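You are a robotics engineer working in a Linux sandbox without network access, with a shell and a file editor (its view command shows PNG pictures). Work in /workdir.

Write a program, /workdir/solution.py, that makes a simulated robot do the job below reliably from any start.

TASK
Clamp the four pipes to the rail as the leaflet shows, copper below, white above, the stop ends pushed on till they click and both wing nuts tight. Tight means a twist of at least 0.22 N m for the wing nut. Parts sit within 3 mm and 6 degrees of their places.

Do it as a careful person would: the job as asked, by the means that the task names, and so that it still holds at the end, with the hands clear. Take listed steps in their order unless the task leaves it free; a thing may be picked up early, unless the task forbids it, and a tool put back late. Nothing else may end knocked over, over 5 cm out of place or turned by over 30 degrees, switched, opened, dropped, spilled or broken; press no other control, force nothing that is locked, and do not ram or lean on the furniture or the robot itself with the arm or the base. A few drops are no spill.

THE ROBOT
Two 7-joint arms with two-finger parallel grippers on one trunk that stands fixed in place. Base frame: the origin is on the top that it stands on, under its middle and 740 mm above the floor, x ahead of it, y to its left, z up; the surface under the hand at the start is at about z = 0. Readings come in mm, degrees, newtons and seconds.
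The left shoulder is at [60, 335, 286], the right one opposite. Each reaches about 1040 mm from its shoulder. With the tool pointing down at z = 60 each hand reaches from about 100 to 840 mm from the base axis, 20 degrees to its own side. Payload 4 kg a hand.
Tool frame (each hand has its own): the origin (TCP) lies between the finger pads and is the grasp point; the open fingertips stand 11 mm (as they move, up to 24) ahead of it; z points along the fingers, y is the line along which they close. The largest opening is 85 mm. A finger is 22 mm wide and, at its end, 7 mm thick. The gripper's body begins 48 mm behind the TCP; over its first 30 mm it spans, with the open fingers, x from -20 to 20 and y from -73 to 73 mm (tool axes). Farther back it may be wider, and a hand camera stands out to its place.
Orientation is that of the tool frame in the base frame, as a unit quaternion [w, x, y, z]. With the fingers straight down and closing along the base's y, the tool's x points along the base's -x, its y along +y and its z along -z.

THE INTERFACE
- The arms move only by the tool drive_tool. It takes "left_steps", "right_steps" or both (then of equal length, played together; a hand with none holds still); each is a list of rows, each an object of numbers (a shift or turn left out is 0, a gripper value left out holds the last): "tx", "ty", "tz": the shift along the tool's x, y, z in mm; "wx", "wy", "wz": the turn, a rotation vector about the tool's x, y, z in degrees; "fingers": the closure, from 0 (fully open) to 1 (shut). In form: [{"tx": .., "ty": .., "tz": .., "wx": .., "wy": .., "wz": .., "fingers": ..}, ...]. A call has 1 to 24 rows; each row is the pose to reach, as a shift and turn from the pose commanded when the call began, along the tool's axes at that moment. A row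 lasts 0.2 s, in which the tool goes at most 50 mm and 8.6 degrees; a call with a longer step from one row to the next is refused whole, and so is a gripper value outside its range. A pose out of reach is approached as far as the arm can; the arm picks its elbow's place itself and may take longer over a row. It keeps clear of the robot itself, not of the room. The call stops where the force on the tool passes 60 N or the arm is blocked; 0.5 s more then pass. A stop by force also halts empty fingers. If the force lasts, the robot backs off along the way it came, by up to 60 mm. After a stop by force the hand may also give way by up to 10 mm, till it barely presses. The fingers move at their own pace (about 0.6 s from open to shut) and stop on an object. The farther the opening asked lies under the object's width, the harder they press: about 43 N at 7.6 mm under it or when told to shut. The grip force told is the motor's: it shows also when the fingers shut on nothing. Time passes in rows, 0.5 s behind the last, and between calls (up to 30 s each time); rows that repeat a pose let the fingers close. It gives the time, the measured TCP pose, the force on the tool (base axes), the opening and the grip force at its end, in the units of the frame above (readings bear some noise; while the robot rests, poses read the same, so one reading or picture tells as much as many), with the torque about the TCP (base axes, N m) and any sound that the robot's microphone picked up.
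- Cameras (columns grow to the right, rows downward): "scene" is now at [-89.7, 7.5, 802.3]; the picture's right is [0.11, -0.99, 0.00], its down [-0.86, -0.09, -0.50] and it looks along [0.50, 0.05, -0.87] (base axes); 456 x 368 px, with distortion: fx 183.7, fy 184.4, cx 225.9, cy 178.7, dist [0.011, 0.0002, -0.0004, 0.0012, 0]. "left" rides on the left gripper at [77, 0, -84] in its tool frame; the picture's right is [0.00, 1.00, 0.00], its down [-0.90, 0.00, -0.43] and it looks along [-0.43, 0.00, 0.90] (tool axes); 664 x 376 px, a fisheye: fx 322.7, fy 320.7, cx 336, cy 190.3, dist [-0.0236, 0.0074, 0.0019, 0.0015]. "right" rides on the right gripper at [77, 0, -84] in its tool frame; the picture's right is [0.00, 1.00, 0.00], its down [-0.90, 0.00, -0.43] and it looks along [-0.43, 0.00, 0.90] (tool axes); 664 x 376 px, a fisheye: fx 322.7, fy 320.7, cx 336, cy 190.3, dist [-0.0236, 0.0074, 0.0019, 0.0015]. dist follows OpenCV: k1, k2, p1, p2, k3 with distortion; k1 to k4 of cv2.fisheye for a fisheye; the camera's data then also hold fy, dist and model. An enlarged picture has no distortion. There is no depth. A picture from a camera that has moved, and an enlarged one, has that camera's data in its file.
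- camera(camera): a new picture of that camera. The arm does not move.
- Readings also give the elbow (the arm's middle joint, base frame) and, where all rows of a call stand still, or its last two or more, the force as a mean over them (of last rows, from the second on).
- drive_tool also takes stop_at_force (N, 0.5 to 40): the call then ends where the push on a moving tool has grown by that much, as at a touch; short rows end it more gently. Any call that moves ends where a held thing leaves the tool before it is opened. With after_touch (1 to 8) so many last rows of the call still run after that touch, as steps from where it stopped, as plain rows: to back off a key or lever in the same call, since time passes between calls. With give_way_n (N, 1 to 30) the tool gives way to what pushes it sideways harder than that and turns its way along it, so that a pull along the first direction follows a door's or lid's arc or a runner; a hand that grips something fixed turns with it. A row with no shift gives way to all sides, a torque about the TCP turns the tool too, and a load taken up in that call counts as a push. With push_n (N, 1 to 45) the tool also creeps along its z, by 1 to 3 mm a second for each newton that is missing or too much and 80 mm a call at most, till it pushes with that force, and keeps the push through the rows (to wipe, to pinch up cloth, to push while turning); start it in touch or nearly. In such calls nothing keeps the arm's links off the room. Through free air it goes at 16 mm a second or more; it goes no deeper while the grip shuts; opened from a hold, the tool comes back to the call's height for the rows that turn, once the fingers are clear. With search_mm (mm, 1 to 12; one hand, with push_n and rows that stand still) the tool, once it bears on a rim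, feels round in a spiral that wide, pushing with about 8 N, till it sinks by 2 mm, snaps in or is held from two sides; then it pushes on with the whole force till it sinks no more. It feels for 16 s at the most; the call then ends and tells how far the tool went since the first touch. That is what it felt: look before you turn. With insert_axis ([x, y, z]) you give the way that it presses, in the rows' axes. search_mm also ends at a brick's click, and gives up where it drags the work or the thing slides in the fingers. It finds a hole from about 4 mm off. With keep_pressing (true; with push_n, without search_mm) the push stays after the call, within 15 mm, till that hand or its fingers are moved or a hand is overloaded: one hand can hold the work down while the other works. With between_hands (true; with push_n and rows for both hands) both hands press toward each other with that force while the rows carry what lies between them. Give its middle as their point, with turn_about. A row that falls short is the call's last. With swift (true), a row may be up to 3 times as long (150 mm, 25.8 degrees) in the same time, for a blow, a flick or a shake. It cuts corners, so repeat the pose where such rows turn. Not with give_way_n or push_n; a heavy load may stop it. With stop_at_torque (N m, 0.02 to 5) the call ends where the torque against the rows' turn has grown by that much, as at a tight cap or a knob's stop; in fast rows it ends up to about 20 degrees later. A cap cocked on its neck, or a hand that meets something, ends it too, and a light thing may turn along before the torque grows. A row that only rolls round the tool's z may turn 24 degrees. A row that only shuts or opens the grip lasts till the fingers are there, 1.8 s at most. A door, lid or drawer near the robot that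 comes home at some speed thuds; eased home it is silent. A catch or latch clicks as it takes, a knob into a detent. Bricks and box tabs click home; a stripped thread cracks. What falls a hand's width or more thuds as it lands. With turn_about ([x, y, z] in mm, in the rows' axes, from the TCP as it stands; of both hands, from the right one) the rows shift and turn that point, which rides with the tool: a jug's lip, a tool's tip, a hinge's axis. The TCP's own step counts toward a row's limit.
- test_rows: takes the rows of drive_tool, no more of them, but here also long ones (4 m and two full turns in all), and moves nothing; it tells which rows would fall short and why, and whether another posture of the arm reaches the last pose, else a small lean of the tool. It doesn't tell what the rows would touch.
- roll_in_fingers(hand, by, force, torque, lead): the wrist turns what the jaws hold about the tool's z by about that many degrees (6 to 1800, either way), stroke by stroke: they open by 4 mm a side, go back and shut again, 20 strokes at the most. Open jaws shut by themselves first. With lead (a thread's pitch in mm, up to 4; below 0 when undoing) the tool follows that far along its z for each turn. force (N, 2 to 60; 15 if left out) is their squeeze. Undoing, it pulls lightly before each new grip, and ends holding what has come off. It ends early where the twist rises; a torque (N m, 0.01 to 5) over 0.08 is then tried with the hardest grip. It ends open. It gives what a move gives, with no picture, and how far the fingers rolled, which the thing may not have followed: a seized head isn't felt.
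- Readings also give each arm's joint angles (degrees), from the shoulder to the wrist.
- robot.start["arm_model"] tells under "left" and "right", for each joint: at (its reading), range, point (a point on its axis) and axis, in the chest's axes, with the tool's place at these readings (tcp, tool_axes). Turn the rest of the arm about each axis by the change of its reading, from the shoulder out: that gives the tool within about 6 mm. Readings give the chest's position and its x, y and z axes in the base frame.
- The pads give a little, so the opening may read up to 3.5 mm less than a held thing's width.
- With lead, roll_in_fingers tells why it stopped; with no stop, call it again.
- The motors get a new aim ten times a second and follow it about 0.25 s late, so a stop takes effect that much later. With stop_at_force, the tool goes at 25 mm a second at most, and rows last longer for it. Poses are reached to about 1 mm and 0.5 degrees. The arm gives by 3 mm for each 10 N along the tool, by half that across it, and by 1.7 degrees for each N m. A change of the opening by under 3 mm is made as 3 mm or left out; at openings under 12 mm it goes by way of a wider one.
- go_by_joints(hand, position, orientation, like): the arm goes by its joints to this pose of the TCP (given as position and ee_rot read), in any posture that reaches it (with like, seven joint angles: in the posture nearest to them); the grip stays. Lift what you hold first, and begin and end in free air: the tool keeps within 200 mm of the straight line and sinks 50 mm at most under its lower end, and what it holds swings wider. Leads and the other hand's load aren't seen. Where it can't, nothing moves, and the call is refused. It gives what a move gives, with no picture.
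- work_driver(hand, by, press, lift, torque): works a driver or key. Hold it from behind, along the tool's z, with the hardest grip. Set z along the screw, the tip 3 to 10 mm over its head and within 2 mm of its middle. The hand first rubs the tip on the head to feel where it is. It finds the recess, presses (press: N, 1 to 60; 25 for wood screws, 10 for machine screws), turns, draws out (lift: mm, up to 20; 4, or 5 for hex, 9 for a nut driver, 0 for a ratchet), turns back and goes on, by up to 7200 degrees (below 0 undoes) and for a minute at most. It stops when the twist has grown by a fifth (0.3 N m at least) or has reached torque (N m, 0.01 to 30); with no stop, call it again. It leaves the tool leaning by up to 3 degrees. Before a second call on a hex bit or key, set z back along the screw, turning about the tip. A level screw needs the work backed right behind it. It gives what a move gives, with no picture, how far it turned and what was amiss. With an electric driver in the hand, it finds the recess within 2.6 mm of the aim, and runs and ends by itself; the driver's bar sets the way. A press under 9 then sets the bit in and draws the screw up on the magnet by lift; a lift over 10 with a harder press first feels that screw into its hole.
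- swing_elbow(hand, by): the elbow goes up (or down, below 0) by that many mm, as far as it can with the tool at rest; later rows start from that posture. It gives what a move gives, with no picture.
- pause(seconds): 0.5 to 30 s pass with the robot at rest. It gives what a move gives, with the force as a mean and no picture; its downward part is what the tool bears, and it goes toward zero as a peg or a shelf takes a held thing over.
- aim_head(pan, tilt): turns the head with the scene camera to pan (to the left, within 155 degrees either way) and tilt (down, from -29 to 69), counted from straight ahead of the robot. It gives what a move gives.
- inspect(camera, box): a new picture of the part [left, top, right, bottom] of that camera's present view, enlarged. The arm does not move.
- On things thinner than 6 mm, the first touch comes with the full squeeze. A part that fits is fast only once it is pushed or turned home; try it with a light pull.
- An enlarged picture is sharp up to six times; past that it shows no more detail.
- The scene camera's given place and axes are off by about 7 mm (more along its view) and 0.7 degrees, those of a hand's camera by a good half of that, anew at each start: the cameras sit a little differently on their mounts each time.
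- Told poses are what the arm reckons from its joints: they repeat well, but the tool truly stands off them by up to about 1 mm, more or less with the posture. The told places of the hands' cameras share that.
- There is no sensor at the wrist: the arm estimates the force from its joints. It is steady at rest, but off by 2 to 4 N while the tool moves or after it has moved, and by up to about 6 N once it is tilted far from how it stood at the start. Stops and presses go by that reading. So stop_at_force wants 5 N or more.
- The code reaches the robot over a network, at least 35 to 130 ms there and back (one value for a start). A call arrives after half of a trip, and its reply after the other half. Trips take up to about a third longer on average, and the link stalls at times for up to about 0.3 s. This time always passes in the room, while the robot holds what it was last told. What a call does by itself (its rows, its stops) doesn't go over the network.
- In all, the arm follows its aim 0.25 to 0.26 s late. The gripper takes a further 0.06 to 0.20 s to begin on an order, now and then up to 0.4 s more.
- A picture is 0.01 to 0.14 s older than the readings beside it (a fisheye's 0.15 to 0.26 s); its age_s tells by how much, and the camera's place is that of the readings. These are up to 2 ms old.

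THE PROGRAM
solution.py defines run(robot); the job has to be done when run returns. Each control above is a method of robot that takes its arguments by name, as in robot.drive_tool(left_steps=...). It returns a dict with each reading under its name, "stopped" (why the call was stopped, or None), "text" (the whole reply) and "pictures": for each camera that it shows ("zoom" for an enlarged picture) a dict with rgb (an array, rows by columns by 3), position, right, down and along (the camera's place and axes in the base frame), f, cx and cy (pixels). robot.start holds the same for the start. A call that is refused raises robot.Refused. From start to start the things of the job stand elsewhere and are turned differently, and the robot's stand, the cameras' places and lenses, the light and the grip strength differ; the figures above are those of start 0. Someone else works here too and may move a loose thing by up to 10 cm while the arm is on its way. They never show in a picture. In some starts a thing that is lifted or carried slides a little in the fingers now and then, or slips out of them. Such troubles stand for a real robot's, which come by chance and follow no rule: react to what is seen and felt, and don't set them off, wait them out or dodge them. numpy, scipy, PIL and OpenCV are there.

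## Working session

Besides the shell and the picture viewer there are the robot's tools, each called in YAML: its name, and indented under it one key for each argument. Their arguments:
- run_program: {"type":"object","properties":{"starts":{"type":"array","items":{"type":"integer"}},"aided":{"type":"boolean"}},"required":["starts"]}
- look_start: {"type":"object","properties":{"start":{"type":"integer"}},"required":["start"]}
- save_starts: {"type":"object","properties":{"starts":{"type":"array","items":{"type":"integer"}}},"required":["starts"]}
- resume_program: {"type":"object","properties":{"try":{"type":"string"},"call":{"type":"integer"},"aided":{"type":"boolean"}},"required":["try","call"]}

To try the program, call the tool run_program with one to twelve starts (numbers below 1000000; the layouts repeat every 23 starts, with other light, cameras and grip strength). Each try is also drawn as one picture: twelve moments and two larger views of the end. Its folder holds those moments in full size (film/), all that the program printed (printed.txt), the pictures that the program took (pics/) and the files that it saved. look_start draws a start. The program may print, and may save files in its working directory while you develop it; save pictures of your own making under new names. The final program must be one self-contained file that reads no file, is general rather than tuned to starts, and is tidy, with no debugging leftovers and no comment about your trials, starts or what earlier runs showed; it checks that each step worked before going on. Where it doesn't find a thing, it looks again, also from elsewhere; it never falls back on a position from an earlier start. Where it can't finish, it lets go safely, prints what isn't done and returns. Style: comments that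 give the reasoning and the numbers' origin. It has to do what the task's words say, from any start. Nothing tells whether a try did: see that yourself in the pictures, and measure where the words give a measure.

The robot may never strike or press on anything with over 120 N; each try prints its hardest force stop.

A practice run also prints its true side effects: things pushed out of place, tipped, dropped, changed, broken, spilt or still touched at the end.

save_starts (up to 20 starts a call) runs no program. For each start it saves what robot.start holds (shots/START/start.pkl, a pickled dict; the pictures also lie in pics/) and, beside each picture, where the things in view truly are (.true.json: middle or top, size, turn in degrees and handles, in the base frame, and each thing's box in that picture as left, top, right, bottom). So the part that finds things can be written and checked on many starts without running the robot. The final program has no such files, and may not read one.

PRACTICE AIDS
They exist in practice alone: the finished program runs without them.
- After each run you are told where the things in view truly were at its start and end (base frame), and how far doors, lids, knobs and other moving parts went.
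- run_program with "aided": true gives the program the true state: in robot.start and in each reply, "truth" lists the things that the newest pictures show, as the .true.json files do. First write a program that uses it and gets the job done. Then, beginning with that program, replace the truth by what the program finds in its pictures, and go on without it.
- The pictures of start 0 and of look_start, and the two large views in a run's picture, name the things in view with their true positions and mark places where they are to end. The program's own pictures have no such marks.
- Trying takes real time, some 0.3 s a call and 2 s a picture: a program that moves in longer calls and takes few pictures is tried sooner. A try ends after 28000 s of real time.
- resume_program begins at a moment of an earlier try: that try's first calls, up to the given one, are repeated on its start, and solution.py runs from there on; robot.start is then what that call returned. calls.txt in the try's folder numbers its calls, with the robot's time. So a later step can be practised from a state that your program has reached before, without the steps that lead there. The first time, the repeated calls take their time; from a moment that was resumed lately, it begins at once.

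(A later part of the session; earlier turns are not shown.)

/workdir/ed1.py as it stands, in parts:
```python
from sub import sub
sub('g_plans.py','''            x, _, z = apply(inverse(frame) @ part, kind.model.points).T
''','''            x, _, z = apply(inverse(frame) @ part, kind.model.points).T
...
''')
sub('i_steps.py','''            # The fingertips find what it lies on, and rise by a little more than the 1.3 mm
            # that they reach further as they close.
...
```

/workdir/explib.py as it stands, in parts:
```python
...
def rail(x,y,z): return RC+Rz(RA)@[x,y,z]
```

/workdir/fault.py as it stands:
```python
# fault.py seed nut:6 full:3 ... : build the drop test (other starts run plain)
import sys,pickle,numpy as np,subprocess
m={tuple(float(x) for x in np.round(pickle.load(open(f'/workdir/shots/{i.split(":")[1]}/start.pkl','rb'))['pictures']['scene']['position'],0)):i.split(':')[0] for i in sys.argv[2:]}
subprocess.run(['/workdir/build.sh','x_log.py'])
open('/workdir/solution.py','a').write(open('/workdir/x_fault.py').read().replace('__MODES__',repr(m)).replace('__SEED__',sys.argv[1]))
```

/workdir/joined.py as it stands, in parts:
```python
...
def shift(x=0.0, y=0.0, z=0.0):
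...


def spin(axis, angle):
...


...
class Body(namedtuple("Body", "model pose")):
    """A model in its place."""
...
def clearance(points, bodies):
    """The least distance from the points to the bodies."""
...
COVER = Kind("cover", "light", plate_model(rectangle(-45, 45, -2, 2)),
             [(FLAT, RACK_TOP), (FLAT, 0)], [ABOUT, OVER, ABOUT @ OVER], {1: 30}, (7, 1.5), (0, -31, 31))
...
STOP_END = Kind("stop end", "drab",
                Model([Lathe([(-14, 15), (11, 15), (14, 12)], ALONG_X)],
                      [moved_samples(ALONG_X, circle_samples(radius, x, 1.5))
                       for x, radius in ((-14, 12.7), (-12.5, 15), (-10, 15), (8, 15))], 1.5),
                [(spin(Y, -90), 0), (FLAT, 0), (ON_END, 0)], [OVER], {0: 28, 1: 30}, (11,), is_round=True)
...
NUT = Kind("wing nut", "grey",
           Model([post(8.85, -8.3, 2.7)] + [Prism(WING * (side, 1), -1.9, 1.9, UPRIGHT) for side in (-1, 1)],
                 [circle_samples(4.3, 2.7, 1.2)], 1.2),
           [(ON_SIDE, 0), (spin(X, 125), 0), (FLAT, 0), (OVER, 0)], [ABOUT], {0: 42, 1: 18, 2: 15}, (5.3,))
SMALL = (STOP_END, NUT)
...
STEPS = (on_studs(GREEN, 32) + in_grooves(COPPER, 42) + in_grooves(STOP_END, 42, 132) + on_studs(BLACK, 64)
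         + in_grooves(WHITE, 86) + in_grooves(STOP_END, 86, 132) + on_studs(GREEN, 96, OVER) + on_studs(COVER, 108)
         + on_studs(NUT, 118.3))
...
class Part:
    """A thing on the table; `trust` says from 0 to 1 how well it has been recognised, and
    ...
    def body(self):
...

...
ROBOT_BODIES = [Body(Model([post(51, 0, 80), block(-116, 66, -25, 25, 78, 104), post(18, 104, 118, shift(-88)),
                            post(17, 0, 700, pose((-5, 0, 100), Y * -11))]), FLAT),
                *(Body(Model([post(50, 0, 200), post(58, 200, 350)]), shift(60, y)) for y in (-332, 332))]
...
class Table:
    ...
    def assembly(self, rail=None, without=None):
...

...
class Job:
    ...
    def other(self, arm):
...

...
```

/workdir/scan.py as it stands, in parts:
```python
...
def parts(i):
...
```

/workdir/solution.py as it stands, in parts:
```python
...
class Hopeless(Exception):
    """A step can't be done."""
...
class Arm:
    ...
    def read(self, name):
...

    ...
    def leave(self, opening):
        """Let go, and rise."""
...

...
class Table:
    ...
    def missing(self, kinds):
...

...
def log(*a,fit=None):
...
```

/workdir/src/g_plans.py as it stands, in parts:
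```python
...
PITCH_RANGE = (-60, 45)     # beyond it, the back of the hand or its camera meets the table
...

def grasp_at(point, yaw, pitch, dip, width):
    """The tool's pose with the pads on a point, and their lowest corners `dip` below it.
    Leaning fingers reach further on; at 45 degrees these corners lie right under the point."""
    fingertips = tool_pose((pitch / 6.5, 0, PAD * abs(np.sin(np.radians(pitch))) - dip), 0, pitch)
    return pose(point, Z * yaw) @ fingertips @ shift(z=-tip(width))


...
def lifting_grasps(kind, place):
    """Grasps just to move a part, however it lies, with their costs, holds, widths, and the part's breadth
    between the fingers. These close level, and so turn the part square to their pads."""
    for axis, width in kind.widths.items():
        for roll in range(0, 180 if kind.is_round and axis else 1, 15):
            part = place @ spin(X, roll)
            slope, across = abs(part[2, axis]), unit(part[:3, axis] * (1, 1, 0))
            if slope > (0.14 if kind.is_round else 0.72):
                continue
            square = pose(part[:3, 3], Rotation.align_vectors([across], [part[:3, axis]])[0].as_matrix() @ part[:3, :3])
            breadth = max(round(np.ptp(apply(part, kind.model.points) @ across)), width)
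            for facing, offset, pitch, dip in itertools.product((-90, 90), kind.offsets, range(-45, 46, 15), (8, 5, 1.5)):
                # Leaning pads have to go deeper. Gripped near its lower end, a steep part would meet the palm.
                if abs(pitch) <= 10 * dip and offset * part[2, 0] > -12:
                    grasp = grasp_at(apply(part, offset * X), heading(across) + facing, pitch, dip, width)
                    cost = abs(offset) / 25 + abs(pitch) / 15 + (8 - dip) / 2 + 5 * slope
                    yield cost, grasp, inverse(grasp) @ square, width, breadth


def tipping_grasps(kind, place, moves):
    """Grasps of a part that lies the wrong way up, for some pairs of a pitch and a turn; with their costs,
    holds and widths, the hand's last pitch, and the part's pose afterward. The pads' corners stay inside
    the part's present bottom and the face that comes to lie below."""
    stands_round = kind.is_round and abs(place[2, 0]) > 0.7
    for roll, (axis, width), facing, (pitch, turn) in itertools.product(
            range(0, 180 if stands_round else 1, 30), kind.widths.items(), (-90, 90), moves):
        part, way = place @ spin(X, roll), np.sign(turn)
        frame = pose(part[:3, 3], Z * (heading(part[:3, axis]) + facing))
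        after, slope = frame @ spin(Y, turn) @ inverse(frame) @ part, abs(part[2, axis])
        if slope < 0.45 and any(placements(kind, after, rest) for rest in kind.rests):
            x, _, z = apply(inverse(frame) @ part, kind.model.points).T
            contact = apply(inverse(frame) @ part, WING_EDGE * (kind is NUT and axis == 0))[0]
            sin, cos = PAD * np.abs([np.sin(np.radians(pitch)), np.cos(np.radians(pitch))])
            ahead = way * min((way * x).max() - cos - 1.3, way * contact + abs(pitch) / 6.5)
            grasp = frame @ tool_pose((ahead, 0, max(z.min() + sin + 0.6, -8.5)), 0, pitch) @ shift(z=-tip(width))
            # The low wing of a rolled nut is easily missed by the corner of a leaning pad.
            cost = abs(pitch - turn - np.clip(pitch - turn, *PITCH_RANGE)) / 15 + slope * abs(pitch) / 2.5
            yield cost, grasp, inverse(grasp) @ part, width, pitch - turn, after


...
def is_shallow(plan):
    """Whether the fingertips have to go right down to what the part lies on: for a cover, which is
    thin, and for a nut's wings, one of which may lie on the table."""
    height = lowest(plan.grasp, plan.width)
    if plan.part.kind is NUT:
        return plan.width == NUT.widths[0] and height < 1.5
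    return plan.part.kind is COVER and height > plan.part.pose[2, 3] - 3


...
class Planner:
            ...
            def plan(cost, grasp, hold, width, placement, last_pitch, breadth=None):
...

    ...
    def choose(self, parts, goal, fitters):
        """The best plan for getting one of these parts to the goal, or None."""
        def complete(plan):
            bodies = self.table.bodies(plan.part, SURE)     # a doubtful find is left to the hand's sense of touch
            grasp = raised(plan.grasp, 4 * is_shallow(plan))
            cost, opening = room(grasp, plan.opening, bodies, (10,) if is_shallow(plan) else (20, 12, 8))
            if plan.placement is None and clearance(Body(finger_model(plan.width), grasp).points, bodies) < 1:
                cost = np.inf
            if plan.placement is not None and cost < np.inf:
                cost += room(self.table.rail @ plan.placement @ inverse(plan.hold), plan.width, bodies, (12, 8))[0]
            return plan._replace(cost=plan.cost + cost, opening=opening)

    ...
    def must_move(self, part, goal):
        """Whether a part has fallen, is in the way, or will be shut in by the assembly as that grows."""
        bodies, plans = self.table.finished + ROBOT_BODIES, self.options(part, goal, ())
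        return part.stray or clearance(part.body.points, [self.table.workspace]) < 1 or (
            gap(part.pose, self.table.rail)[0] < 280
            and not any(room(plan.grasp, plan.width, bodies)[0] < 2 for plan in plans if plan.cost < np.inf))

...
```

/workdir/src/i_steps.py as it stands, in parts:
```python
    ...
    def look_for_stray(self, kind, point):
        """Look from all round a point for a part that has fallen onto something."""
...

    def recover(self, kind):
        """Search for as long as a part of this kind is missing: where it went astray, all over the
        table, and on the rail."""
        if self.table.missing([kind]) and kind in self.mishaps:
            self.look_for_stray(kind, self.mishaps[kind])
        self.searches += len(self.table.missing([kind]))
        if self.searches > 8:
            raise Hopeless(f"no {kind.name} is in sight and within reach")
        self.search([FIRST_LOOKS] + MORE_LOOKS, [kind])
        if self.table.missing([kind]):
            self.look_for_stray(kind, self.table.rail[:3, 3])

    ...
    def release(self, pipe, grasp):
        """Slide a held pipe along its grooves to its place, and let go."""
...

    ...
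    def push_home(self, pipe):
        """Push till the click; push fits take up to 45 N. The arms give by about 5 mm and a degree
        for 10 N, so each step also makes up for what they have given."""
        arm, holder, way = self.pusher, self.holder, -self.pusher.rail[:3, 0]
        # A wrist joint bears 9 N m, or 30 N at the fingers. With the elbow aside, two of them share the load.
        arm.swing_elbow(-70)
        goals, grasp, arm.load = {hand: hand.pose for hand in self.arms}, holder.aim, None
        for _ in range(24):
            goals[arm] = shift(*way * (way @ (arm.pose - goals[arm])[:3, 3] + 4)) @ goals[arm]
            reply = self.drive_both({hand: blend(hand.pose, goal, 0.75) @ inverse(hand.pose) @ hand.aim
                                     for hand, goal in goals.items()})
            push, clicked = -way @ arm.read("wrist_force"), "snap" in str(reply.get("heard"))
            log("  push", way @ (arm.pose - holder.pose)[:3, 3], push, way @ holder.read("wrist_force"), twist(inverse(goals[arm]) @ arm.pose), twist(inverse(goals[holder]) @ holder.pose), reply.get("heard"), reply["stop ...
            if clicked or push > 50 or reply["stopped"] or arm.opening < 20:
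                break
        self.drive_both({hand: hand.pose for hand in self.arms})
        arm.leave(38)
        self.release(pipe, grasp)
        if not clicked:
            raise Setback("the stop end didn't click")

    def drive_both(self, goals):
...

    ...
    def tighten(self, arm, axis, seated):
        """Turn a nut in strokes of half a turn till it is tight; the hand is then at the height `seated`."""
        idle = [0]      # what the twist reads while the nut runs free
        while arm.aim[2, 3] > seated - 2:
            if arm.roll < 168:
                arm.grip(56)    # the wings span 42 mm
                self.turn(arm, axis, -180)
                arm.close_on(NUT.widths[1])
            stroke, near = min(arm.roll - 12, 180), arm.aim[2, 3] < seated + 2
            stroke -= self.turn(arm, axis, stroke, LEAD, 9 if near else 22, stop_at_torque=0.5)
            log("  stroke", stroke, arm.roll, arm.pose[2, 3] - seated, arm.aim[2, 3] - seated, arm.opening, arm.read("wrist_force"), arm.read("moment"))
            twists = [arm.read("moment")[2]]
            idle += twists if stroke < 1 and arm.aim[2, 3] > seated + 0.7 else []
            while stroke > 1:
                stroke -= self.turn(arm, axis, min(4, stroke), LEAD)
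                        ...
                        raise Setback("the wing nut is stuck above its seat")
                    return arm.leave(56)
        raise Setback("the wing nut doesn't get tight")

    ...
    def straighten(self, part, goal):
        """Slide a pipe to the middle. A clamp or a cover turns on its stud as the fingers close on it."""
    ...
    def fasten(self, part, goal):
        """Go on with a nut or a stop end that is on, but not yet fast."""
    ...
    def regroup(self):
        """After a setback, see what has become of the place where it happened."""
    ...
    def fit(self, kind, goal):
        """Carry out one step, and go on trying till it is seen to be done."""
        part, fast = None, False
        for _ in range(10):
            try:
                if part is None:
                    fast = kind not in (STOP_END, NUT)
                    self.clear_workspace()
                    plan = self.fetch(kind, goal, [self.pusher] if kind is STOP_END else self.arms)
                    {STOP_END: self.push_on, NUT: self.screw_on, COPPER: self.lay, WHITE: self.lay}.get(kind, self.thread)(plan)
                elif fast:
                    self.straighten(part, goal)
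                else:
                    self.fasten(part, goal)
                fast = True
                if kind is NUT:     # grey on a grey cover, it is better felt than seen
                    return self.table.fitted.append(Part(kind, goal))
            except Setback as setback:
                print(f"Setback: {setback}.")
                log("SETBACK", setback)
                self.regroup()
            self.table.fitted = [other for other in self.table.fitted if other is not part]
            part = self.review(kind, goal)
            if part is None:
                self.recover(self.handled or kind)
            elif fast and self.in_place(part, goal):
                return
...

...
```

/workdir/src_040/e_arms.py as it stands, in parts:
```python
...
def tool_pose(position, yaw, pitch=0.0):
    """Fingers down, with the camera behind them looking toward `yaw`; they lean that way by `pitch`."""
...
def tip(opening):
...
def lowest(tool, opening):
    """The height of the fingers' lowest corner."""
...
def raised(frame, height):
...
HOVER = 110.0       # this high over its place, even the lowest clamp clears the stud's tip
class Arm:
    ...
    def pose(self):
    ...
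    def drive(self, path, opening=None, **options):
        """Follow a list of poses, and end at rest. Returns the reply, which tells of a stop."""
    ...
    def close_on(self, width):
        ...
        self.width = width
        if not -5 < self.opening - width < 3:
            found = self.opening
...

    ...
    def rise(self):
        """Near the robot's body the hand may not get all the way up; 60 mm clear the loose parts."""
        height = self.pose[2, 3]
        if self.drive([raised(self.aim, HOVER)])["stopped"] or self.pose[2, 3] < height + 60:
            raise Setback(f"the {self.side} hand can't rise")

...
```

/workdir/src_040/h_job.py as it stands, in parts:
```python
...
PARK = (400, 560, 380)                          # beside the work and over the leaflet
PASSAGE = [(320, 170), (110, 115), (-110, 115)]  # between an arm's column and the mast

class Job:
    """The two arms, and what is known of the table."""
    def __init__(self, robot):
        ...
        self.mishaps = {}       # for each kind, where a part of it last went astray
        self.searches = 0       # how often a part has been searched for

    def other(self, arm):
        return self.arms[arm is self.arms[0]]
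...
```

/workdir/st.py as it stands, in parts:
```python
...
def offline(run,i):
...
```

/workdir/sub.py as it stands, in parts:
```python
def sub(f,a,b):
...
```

View /workdir/m.png

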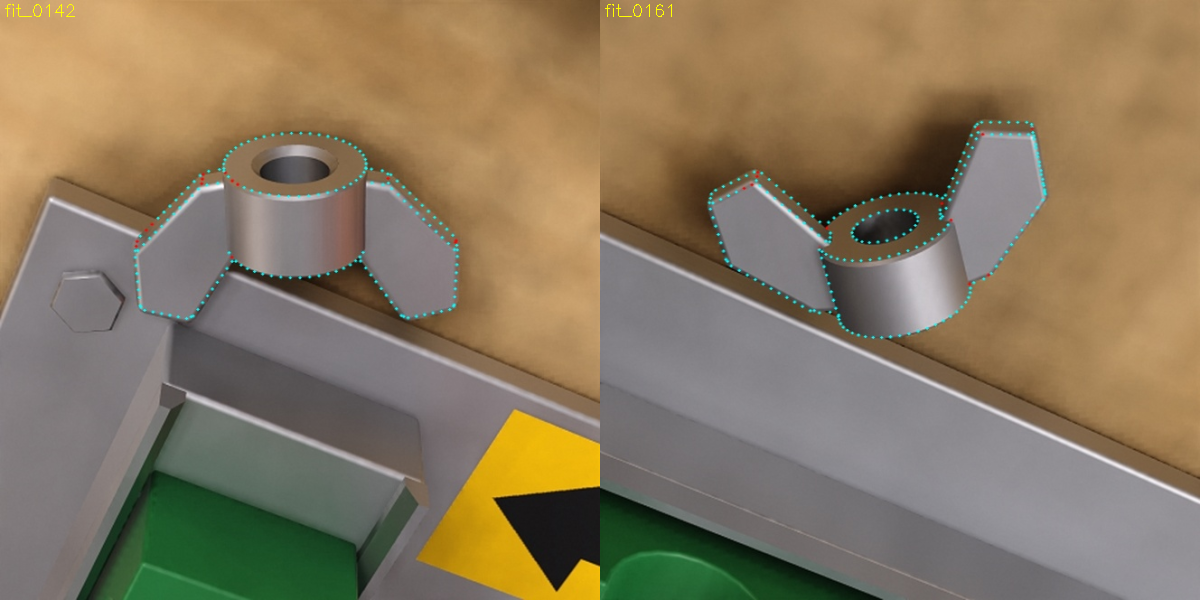

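```bash
cd /workdir && cat > ed2.py <<'E'
from sub import sub
sub('g_plans.py','''            grasp = frame @ tool_pose((ahead, 0, max(z.min() + sin + 0.6, -8.5)), 0, pitch) @ shift(z=-tip(width))
            # The low wing of a rolled nut is easily missed by the corner of a leaning pad.
            cost = abs(pitch - turn - np.clip(pitch - turn, *PITCH_RANGE)) / 15 + slope * abs(pitch) / 2.5
''','''            # A rolled nut creeps out from between level pads, so the hand rolls with it, though only by
            # so much that the lower finger still gets the low wing. A leaning pad's corner would miss that.
            lean = 0.6 * np.degrees(np.arcsin(part[2, axis])) * np.sign(part[:3, axis] @ frame[:3, 1])
            grasp = frame @ spin(X, lean) @ tool_pose((ahead, 0, 0), 0, pitch) @ shift(z=-tip(width))
            depth = max(part[2, 3] + z.min() + 0.6, part[2, 3] - 8.5 - sin) - lowest(grasp, width)
            grasp = shift(*frame[:3, :3] @ spin(X, lean)[:3, 2] * depth / np.cos(np.radians(lean))) @ grasp
            cost = abs(pitch - turn - np.clip(pitch - turn, *PITCH_RANGE)) / 15 + slope * abs(pitch)
''')
sub('g_plans.py','''range(-45, 46, 15), (8, 5, 1.5)):''','''range(-45, 46, 15), (8, 5, 1.5, 0)):''')
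sub('g_plans.py','''                    cost = abs(offset) / 25 + abs(pitch) / 15 + (8 - dip) / 2 + 5 * slope
''','''                    cost = abs(offset) / 25 + abs(pitch) / 15 + (8 - dip) / 2 + slope * (50 if on_wings(kind, width) else 5)
''')
sub('g_plans.py','''def grasp_at(''','''def on_wings(kind, width):
    """Whether a grip is from one wing tip of a nut to the other."""
    return kind is NUT and width == NUT.widths[0]


def grasp_at(''')
sub('g_plans.py','''WING_EDGE * (kind is NUT and axis == 0))''','''WING_EDGE * on_wings(kind, width))''')
sub('g_plans.py','''    if plan.part.kind is NUT:
        return plan.width == NUT.widths[0] and height < 1.5
    return plan.part.kind is COVER and height > plan.part.pose[2, 3] - 3
''','''    if plan.part.kind is COVER:
        return height > plan.part.pose[2, 3] - 3
    return on_wings(plan.part.kind, plan.width) and height < 1.5
''')
sub('g_plans.py','''            grasp = raised(plan.grasp, 4 * is_shallow(plan))
''','''            grasp = raised(plan.grasp, 4 * (is_shallow(plan) and plan.part.kind is COVER))
''')
sub('g_plans.py','''        return part.stray or clearance(part.body.points, [self.table.workspace]) < 1 or (
''','''        doubt = 10 if part.kind in SMALL and part.trust < 1 else 1     # in the place of a part seen from afar
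        return part.stray or clearance(part.body.points, [self.table.workspace]) < doubt or (
''')
sub('e_arms.py','''        if not -5 < self.opening - width < 3:''','''        if abs(self.opening - width) > 4:''')
sub('e_arms.py','''        """Near the robot's body the hand may not get all the way up; 60 mm clear the loose parts."""
        height = self.pose[2, 3]
        if self.drive([raised(self.aim, HOVER)])["stopped"] or self.pose[2, 3] < height + 60:
''','''        """Near the robot's body or its other arm the hand may not get all the way up; no part is over 44 mm high."""
        height = self.pose[2, 3]
        if self.drive([raised(self.aim, HOVER)])["stopped"] or self.pose[2, 3] < height + 45:
''')
E
python ed2.py && ./build.sh x_log.py && python nutg.py && cat > near_ev.py <<'E'
from st import *
import sys,time
rng=np.random.default_rng(int(sys.argv[1]))
def rests(kind):
    if kind is NUT:
        out=[('side',NUT.rests[0]),('125',NUT.rests[1]),('up',NUT.rests[2])]
        for r in (19,-19): out.append(('roll',shift(z=8.85)@spin(Y,r)@spin(X,90)))
        return out
    return list(zip(('mouthdown','side','mouthup'),kind.rests))
for step in (2,16):
    job=offline('041_start31',step); T=job.table; T.loose=[]
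    for kind in (NUT,STOP_END):
        res={}; t=time.time()
        for n in range(60):
            name,rest=rests(kind)[rng.integers(len(rests(kind)))]
            while True:
                xy=rng.uniform((-165,-110),(165,110)); place=T.rail@pose([*xy,0],Z*rng.uniform(0,360))@rest
                c=clearance(Body(kind.model,place).points,T.assembly())
                if 0<c<8 and (abs(xy[0])>125 or abs(xy[1])>70) and clearance(Body(kind.model,place).points,T.stands+ROBOT_BODIES)>0: break
            p=Part(kind,place); g=STEPS[17 if kind is NUT else 4][1]
            pl=job.planner.choose([p],g,())
            side='end' if abs(xy[1])<60 else 'side'
            res.setdefault((name,side),[]).append('--' if pl is None else f"{pl.width}")
        print(step,kind.name,round(time.time()-t))
        for k in sorted(res): print('   ',k,' '.join(res[k]))
E
python near_ev.py 0
```

```text
2327 solution.py
22
Still running in the background as job /tmp/bash_jobs.1000/16690a2825e7 (pid 9929).
```

```bash
cd /workdir; cat /tmp/bash_jobs.1000/16690a2825e7/stdout /tmp/bash_jobs.1000/16690a2825e7/stderr; ls /tmp/bash_jobs.1000/16690a2825e7; ps aux | grep near_ev | head -3; sed -n 60,149p src/b_models.py
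```

```text
2327 solution.py
22
2 wing nut 46
    ('125', 'side') 15 42 42 15 42
    ('roll', 'end') 15 15 42 42 42 15 42 42 42 15 15 42
    ('roll', 'side') 15 15 15 15 42 15 42 42 15 15 15 42 42 15 15 42 42
    ('side', 'end') 42 15 15
    ('side', 'side') 15 15 15 42 15 15 42 42 15 15 42 15 15 15
    ('up', 'end') 18 42 42
    ('up', 'side') 18 42 18 42 18 18
2 stop end 40
    ('mouthdown', 'end') 30 30 30 30
    ('mouthdown', 'side') 30 30 30 30 30 30 30 30 30 30 30 30 30 30 30 30 30
    ('mouthup', 'end') 30 30 30 30
    ('mouthup', 'side') 30 30 30 30 30 30 30 30 30 30 30 30 30
    ('side', 'end') 28 30 28 28
    ('side', 'side') 30 30 28 30 28 28 30 28 28 28 28 28 28 30 28 30 28 30
16 wing nut 200
    ('125', 'end') -- --
    ('125', 'side') 42 42 42 15 42 42 15 15
    ('roll', 'end') 42 42 -- 42
    ('roll', 'side') 15 42 42 42 15 42 42 42 15 42 15 15 15 42 15 42
    ('side', 'end') -- -- --
    ('side', 'side') 42 15 42 15 42 -- 42 42 42 42 15 15
    ('up', 'end') -- -- -- -- --
    ('up', 'side') 42 18 18 18 -- 18 42 18 42 18
16 stop end 361
    ('mouthdown', 'end') 30 30 -- 30 --
    ('mouthdown', 'side') 30 30 30 30 30 30 30 30 30 30 30 30 30 30 30 30
    ('mouthup', 'end') -- 30 30 -- 30 30 30 --
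    ('mouthup', 'side') 30 30 30 30 30 30 30 30 30 30
    ('side', 'end') -- 28 -- -- 28
    ('side', 'side') 28 30 28 30 30 28 28 28 28 28 28 30 28 30 28 30
pid
rc
stderr
stdout
waiter
agent     9966  0.0  0.0   4320  2648 ?        S    18:34   0:00 grep near_ev

    @functools.lru_cache(None)
    def creases(self, spacing):
        bottom, top = self.loops()
        sides = unit(np.roll(self.outline, -1, 0) - self.outline)
        sharp = (sides * np.roll(sides, 1, 0)).sum(1) < np.cos(np.radians(30))
        lines = [pair for loop in (bottom, top) for pair in zip(loop, np.roll(loop, -1, 0))]
        lines += zip(bottom[sharp], top[sharp])
        return np.vstack([line_samples(start, end, spacing) for start, end in lines])


class Lathe(Solid):
    """A round body about the z axis of a frame, from pairs of height and radius."""

    def __init__(self, profile, frame=np.eye(4)):
        self.profile = np.array(profile, float)
        self.radius = self.profile[:, 1].max()
        super().__init__([-self.radius, -self.radius, profile[0][0]], [self.radius, self.radius, profile[-1][0]], frame)

    def overshoot(self, points):
        return np.c_[np.hypot(points[:, 0], points[:, 1]) - self.radius, super().overshoot(points)[:, 2]]

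    def skin(self, spacing):
        points = super().skin(spacing)
        points[:, :2] /= np.maximum(np.hypot(points[:, :1], points[:, 1:2]) / self.radius, 1)
        return points

    def loops(self):
        return [circle_samples(radius, height, radius / 3)[:, :3] for height, radius in self.profile]

    def contains(self, points):
        return np.hypot(points[..., 0], points[..., 1]) < np.interp(points[..., 2], *self.profile.T) - 0.2

    def edges(self, eye, spacing):
        """The circles of the profile, and the lines where the view grazes its straight stretches."""
        found = [circle_samples(radius, height, spacing) for height, radius in self.profile]
        distance = np.hypot(eye[0], eye[1])
        for (z0, r0), (z1, r1) in zip(self.profile, self.profile[1:]):
            if r0 == r1 and distance > r0:
                for side in (-1, 1):
                    angle = np.arctan2(eye[1], eye[0]) + side * np.arccos(r0 / distance)
                    foot = r0 * np.array([np.cos(angle), np.sin(angle), 0])
                    found.append(line_samples(foot + z0 * Z, foot + z1 * Z, spacing))
        return np.vstack(found)


def rectangle(x0, x1, y0, y1):
    return [(x0, y0), (x1, y0), (x1, y1), (x0, y1)]


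def block(x0, x1, y0, y1, z0, z1, frame=np.eye(4)):
    return Prism(rectangle(x0, x1, y0, y1), z0, z1, frame)


def post(radius, bottom, top, frame=np.eye(4)):
    return Lathe([(bottom, radius), (top, radius)], frame)


class Model:
    """Solids, and marks on them (holes, printed lines) as points with tangents."""

    def __init__(self, solids, marks=(), spacing=2.0):
        self.solids, self.marks, self.spacing = solids, list(marks), spacing
        self.corners = [apply(solid.frame, np.vstack(solid.loops())) for solid in solids]
        self.points = np.vstack(self.corners)
        self.radius = np.linalg.norm(self.points, axis=1).max()

    def skins(self):
        """Points on each solid's surface, closer together on small solids, which get into tight places."""
        return [apply(solid.frame, solid.skin(max(5, np.median(solid.high - solid.low) / 7))) for solid in self.solids]

    def core(self):
        """Some 80 points spread through the solids."""
        points = np.random.default_rng(0).uniform(self.points.min(0), self.points.max(0), (4000, 3))
        inside = np.zeros(len(points), bool)
        for solid in self.solids:
            local = apply(inverse(solid.frame), points)
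            inside |= (solid.distance(local) < 0) & solid.contains(local)
        return points[inside][:80]

    def edges(self, eye):
        return np.vstack(self.marks + [
            moved_samples(solid.frame, solid.edges(apply(inverse(solid.frame), eye), self.spacing))
            for solid in self.solids])

    def hides(self, points, eye):
        """Which points the solids hide from the eye: each ray is probed where it crosses a solid's bounds."""
        hidden = np.zeros(len(points), bool)
```

```bash
cd /workdir && cat > ed3.py <<'E'
from sub import sub
sub('h_job.py','''        self.searches = 0       # how often a part has been searched for
''','''        self.searches = 0       # how often a part has been searched for
        self.fast = False       # whether the present step's part has clicked or been tightened, if it has to
''')
sub('h_job.py','''        if self.table.missing([kind]) and kind in self.mishaps:
            self.look_for_stray(kind, self.mishaps[kind])
        self.searches += len(self.table.missing([kind]))
        if self.searches > 8:
            raise Hopeless(f"no {kind.name} is in sight and within reach")
''','''        self.searches += len(self.table.missing([kind]))
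        if self.searches > MOST_SEARCHES:
            raise Hopeless(f"no {kind.name} is in sight and within reach")
        if self.table.missing([kind]) and kind in self.mishaps:
            self.look_for_stray(kind, self.mishaps[kind])
''') if 'def recover' in open('src/h_job.py').read() else sub('i_steps.py','''        if self.table.missing([kind]) and kind in self.mishaps:
            self.look_for_stray(kind, self.mishaps[kind])
        self.searches += len(self.table.missing([kind]))
        if self.searches > 8:
            raise Hopeless(f"no {kind.name} is in sight and within reach")
''','''        self.searches += len(self.table.missing([kind]))
        if self.searches > MOST_SEARCHES:
            raise Hopeless(f"no {kind.name} is in sight and within reach")
        if self.table.missing([kind]) and kind in self.mishaps:
            self.look_for_stray(kind, self.mishaps[kind])
''')
sub('h_job.py','''PASSAGE = [''','''MOST_SEARCHES = 12                              # of up to three minutes each
PASSAGE = [''')
sub('i_steps.py','''            push, clicked = -way @ arm.read("wrist_force"), "snap" in str(reply.get("heard"))
''','''            push, self.fast = -way @ arm.read("wrist_force"), "snap" in str(reply.get("heard"))
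''')
sub('i_steps.py','''            if clicked or push > 50''','''            if self.fast or push > 50''')
sub('i_steps.py','''        self.drive_both({hand: hand.pose for hand in self.arms})
        arm.leave(38)
        self.release(pipe, grasp)
        if not clicked:
''','''        self.fast |= "snap" in str(self.drive_both({hand: hand.pose for hand in self.arms}).get("heard"))
        arm.leave(38)
        self.release(pipe, grasp)
        if not self.fast:
''')
sub('i_steps.py','''                    return arm.leave(56)
''','''                    self.fast = True
                    return arm.leave(56)
''')
sub('i_steps.py','''        part, fast = None, False
        for _ in range(10):
            try:
                if part is None:
                    fast = kind not in (STOP_END, NUT)
''','''        part = None
        for _ in range(10):
            try:
                if part is None:
                    self.fast = kind not in (STOP_END, NUT)
''')
sub('i_steps.py','''                elif fast:
                    self.straighten(part, goal)
                else:
                    self.fasten(part, goal)
                fast = True
                if kind is NUT:     # grey on a grey cover, it is better felt than seen
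                    return self.table.fitted.append(Part(kind, goal))
            except Setback as setback:
                print(f"Setback: {setback}.")
                log("SETBACK", setback)
                self.regroup()
''','''                elif self.fast:
                    self.straighten(part, goal)
                else:
                    self.fasten(part, goal)
            except Setback as setback:
                print(f"Setback: {setback}.")
                log("SETBACK", setback)
                self.regroup()
            if kind is NUT and self.fast:   # grey on a grey cover, it is better felt than seen
                return self.table.fitted.append(Part(kind, goal))
''')
sub('i_steps.py','''            elif fast and self.in_place''','''            elif self.fast and self.in_place''')
E
python ed3.py && sed -i 's/^    if mode==.nut.:$/    if mode!="plain": globals()["MOST_SEARCHES"]=99\n&/' x_fault.py && python fault.py 2 nut:6 nut:15 && python -m py_compile solution.py && grep -n "MOST_SEARCHES" solution.py
```

```text
2329 solution.py
1553:MOST_SEARCHES = 12                              # of up to three minutes each
1736:        if self.searches > MOST_SEARCHES:
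2341:    if mode!="plain": globals()["MOST_SEARCHES"]=99
```

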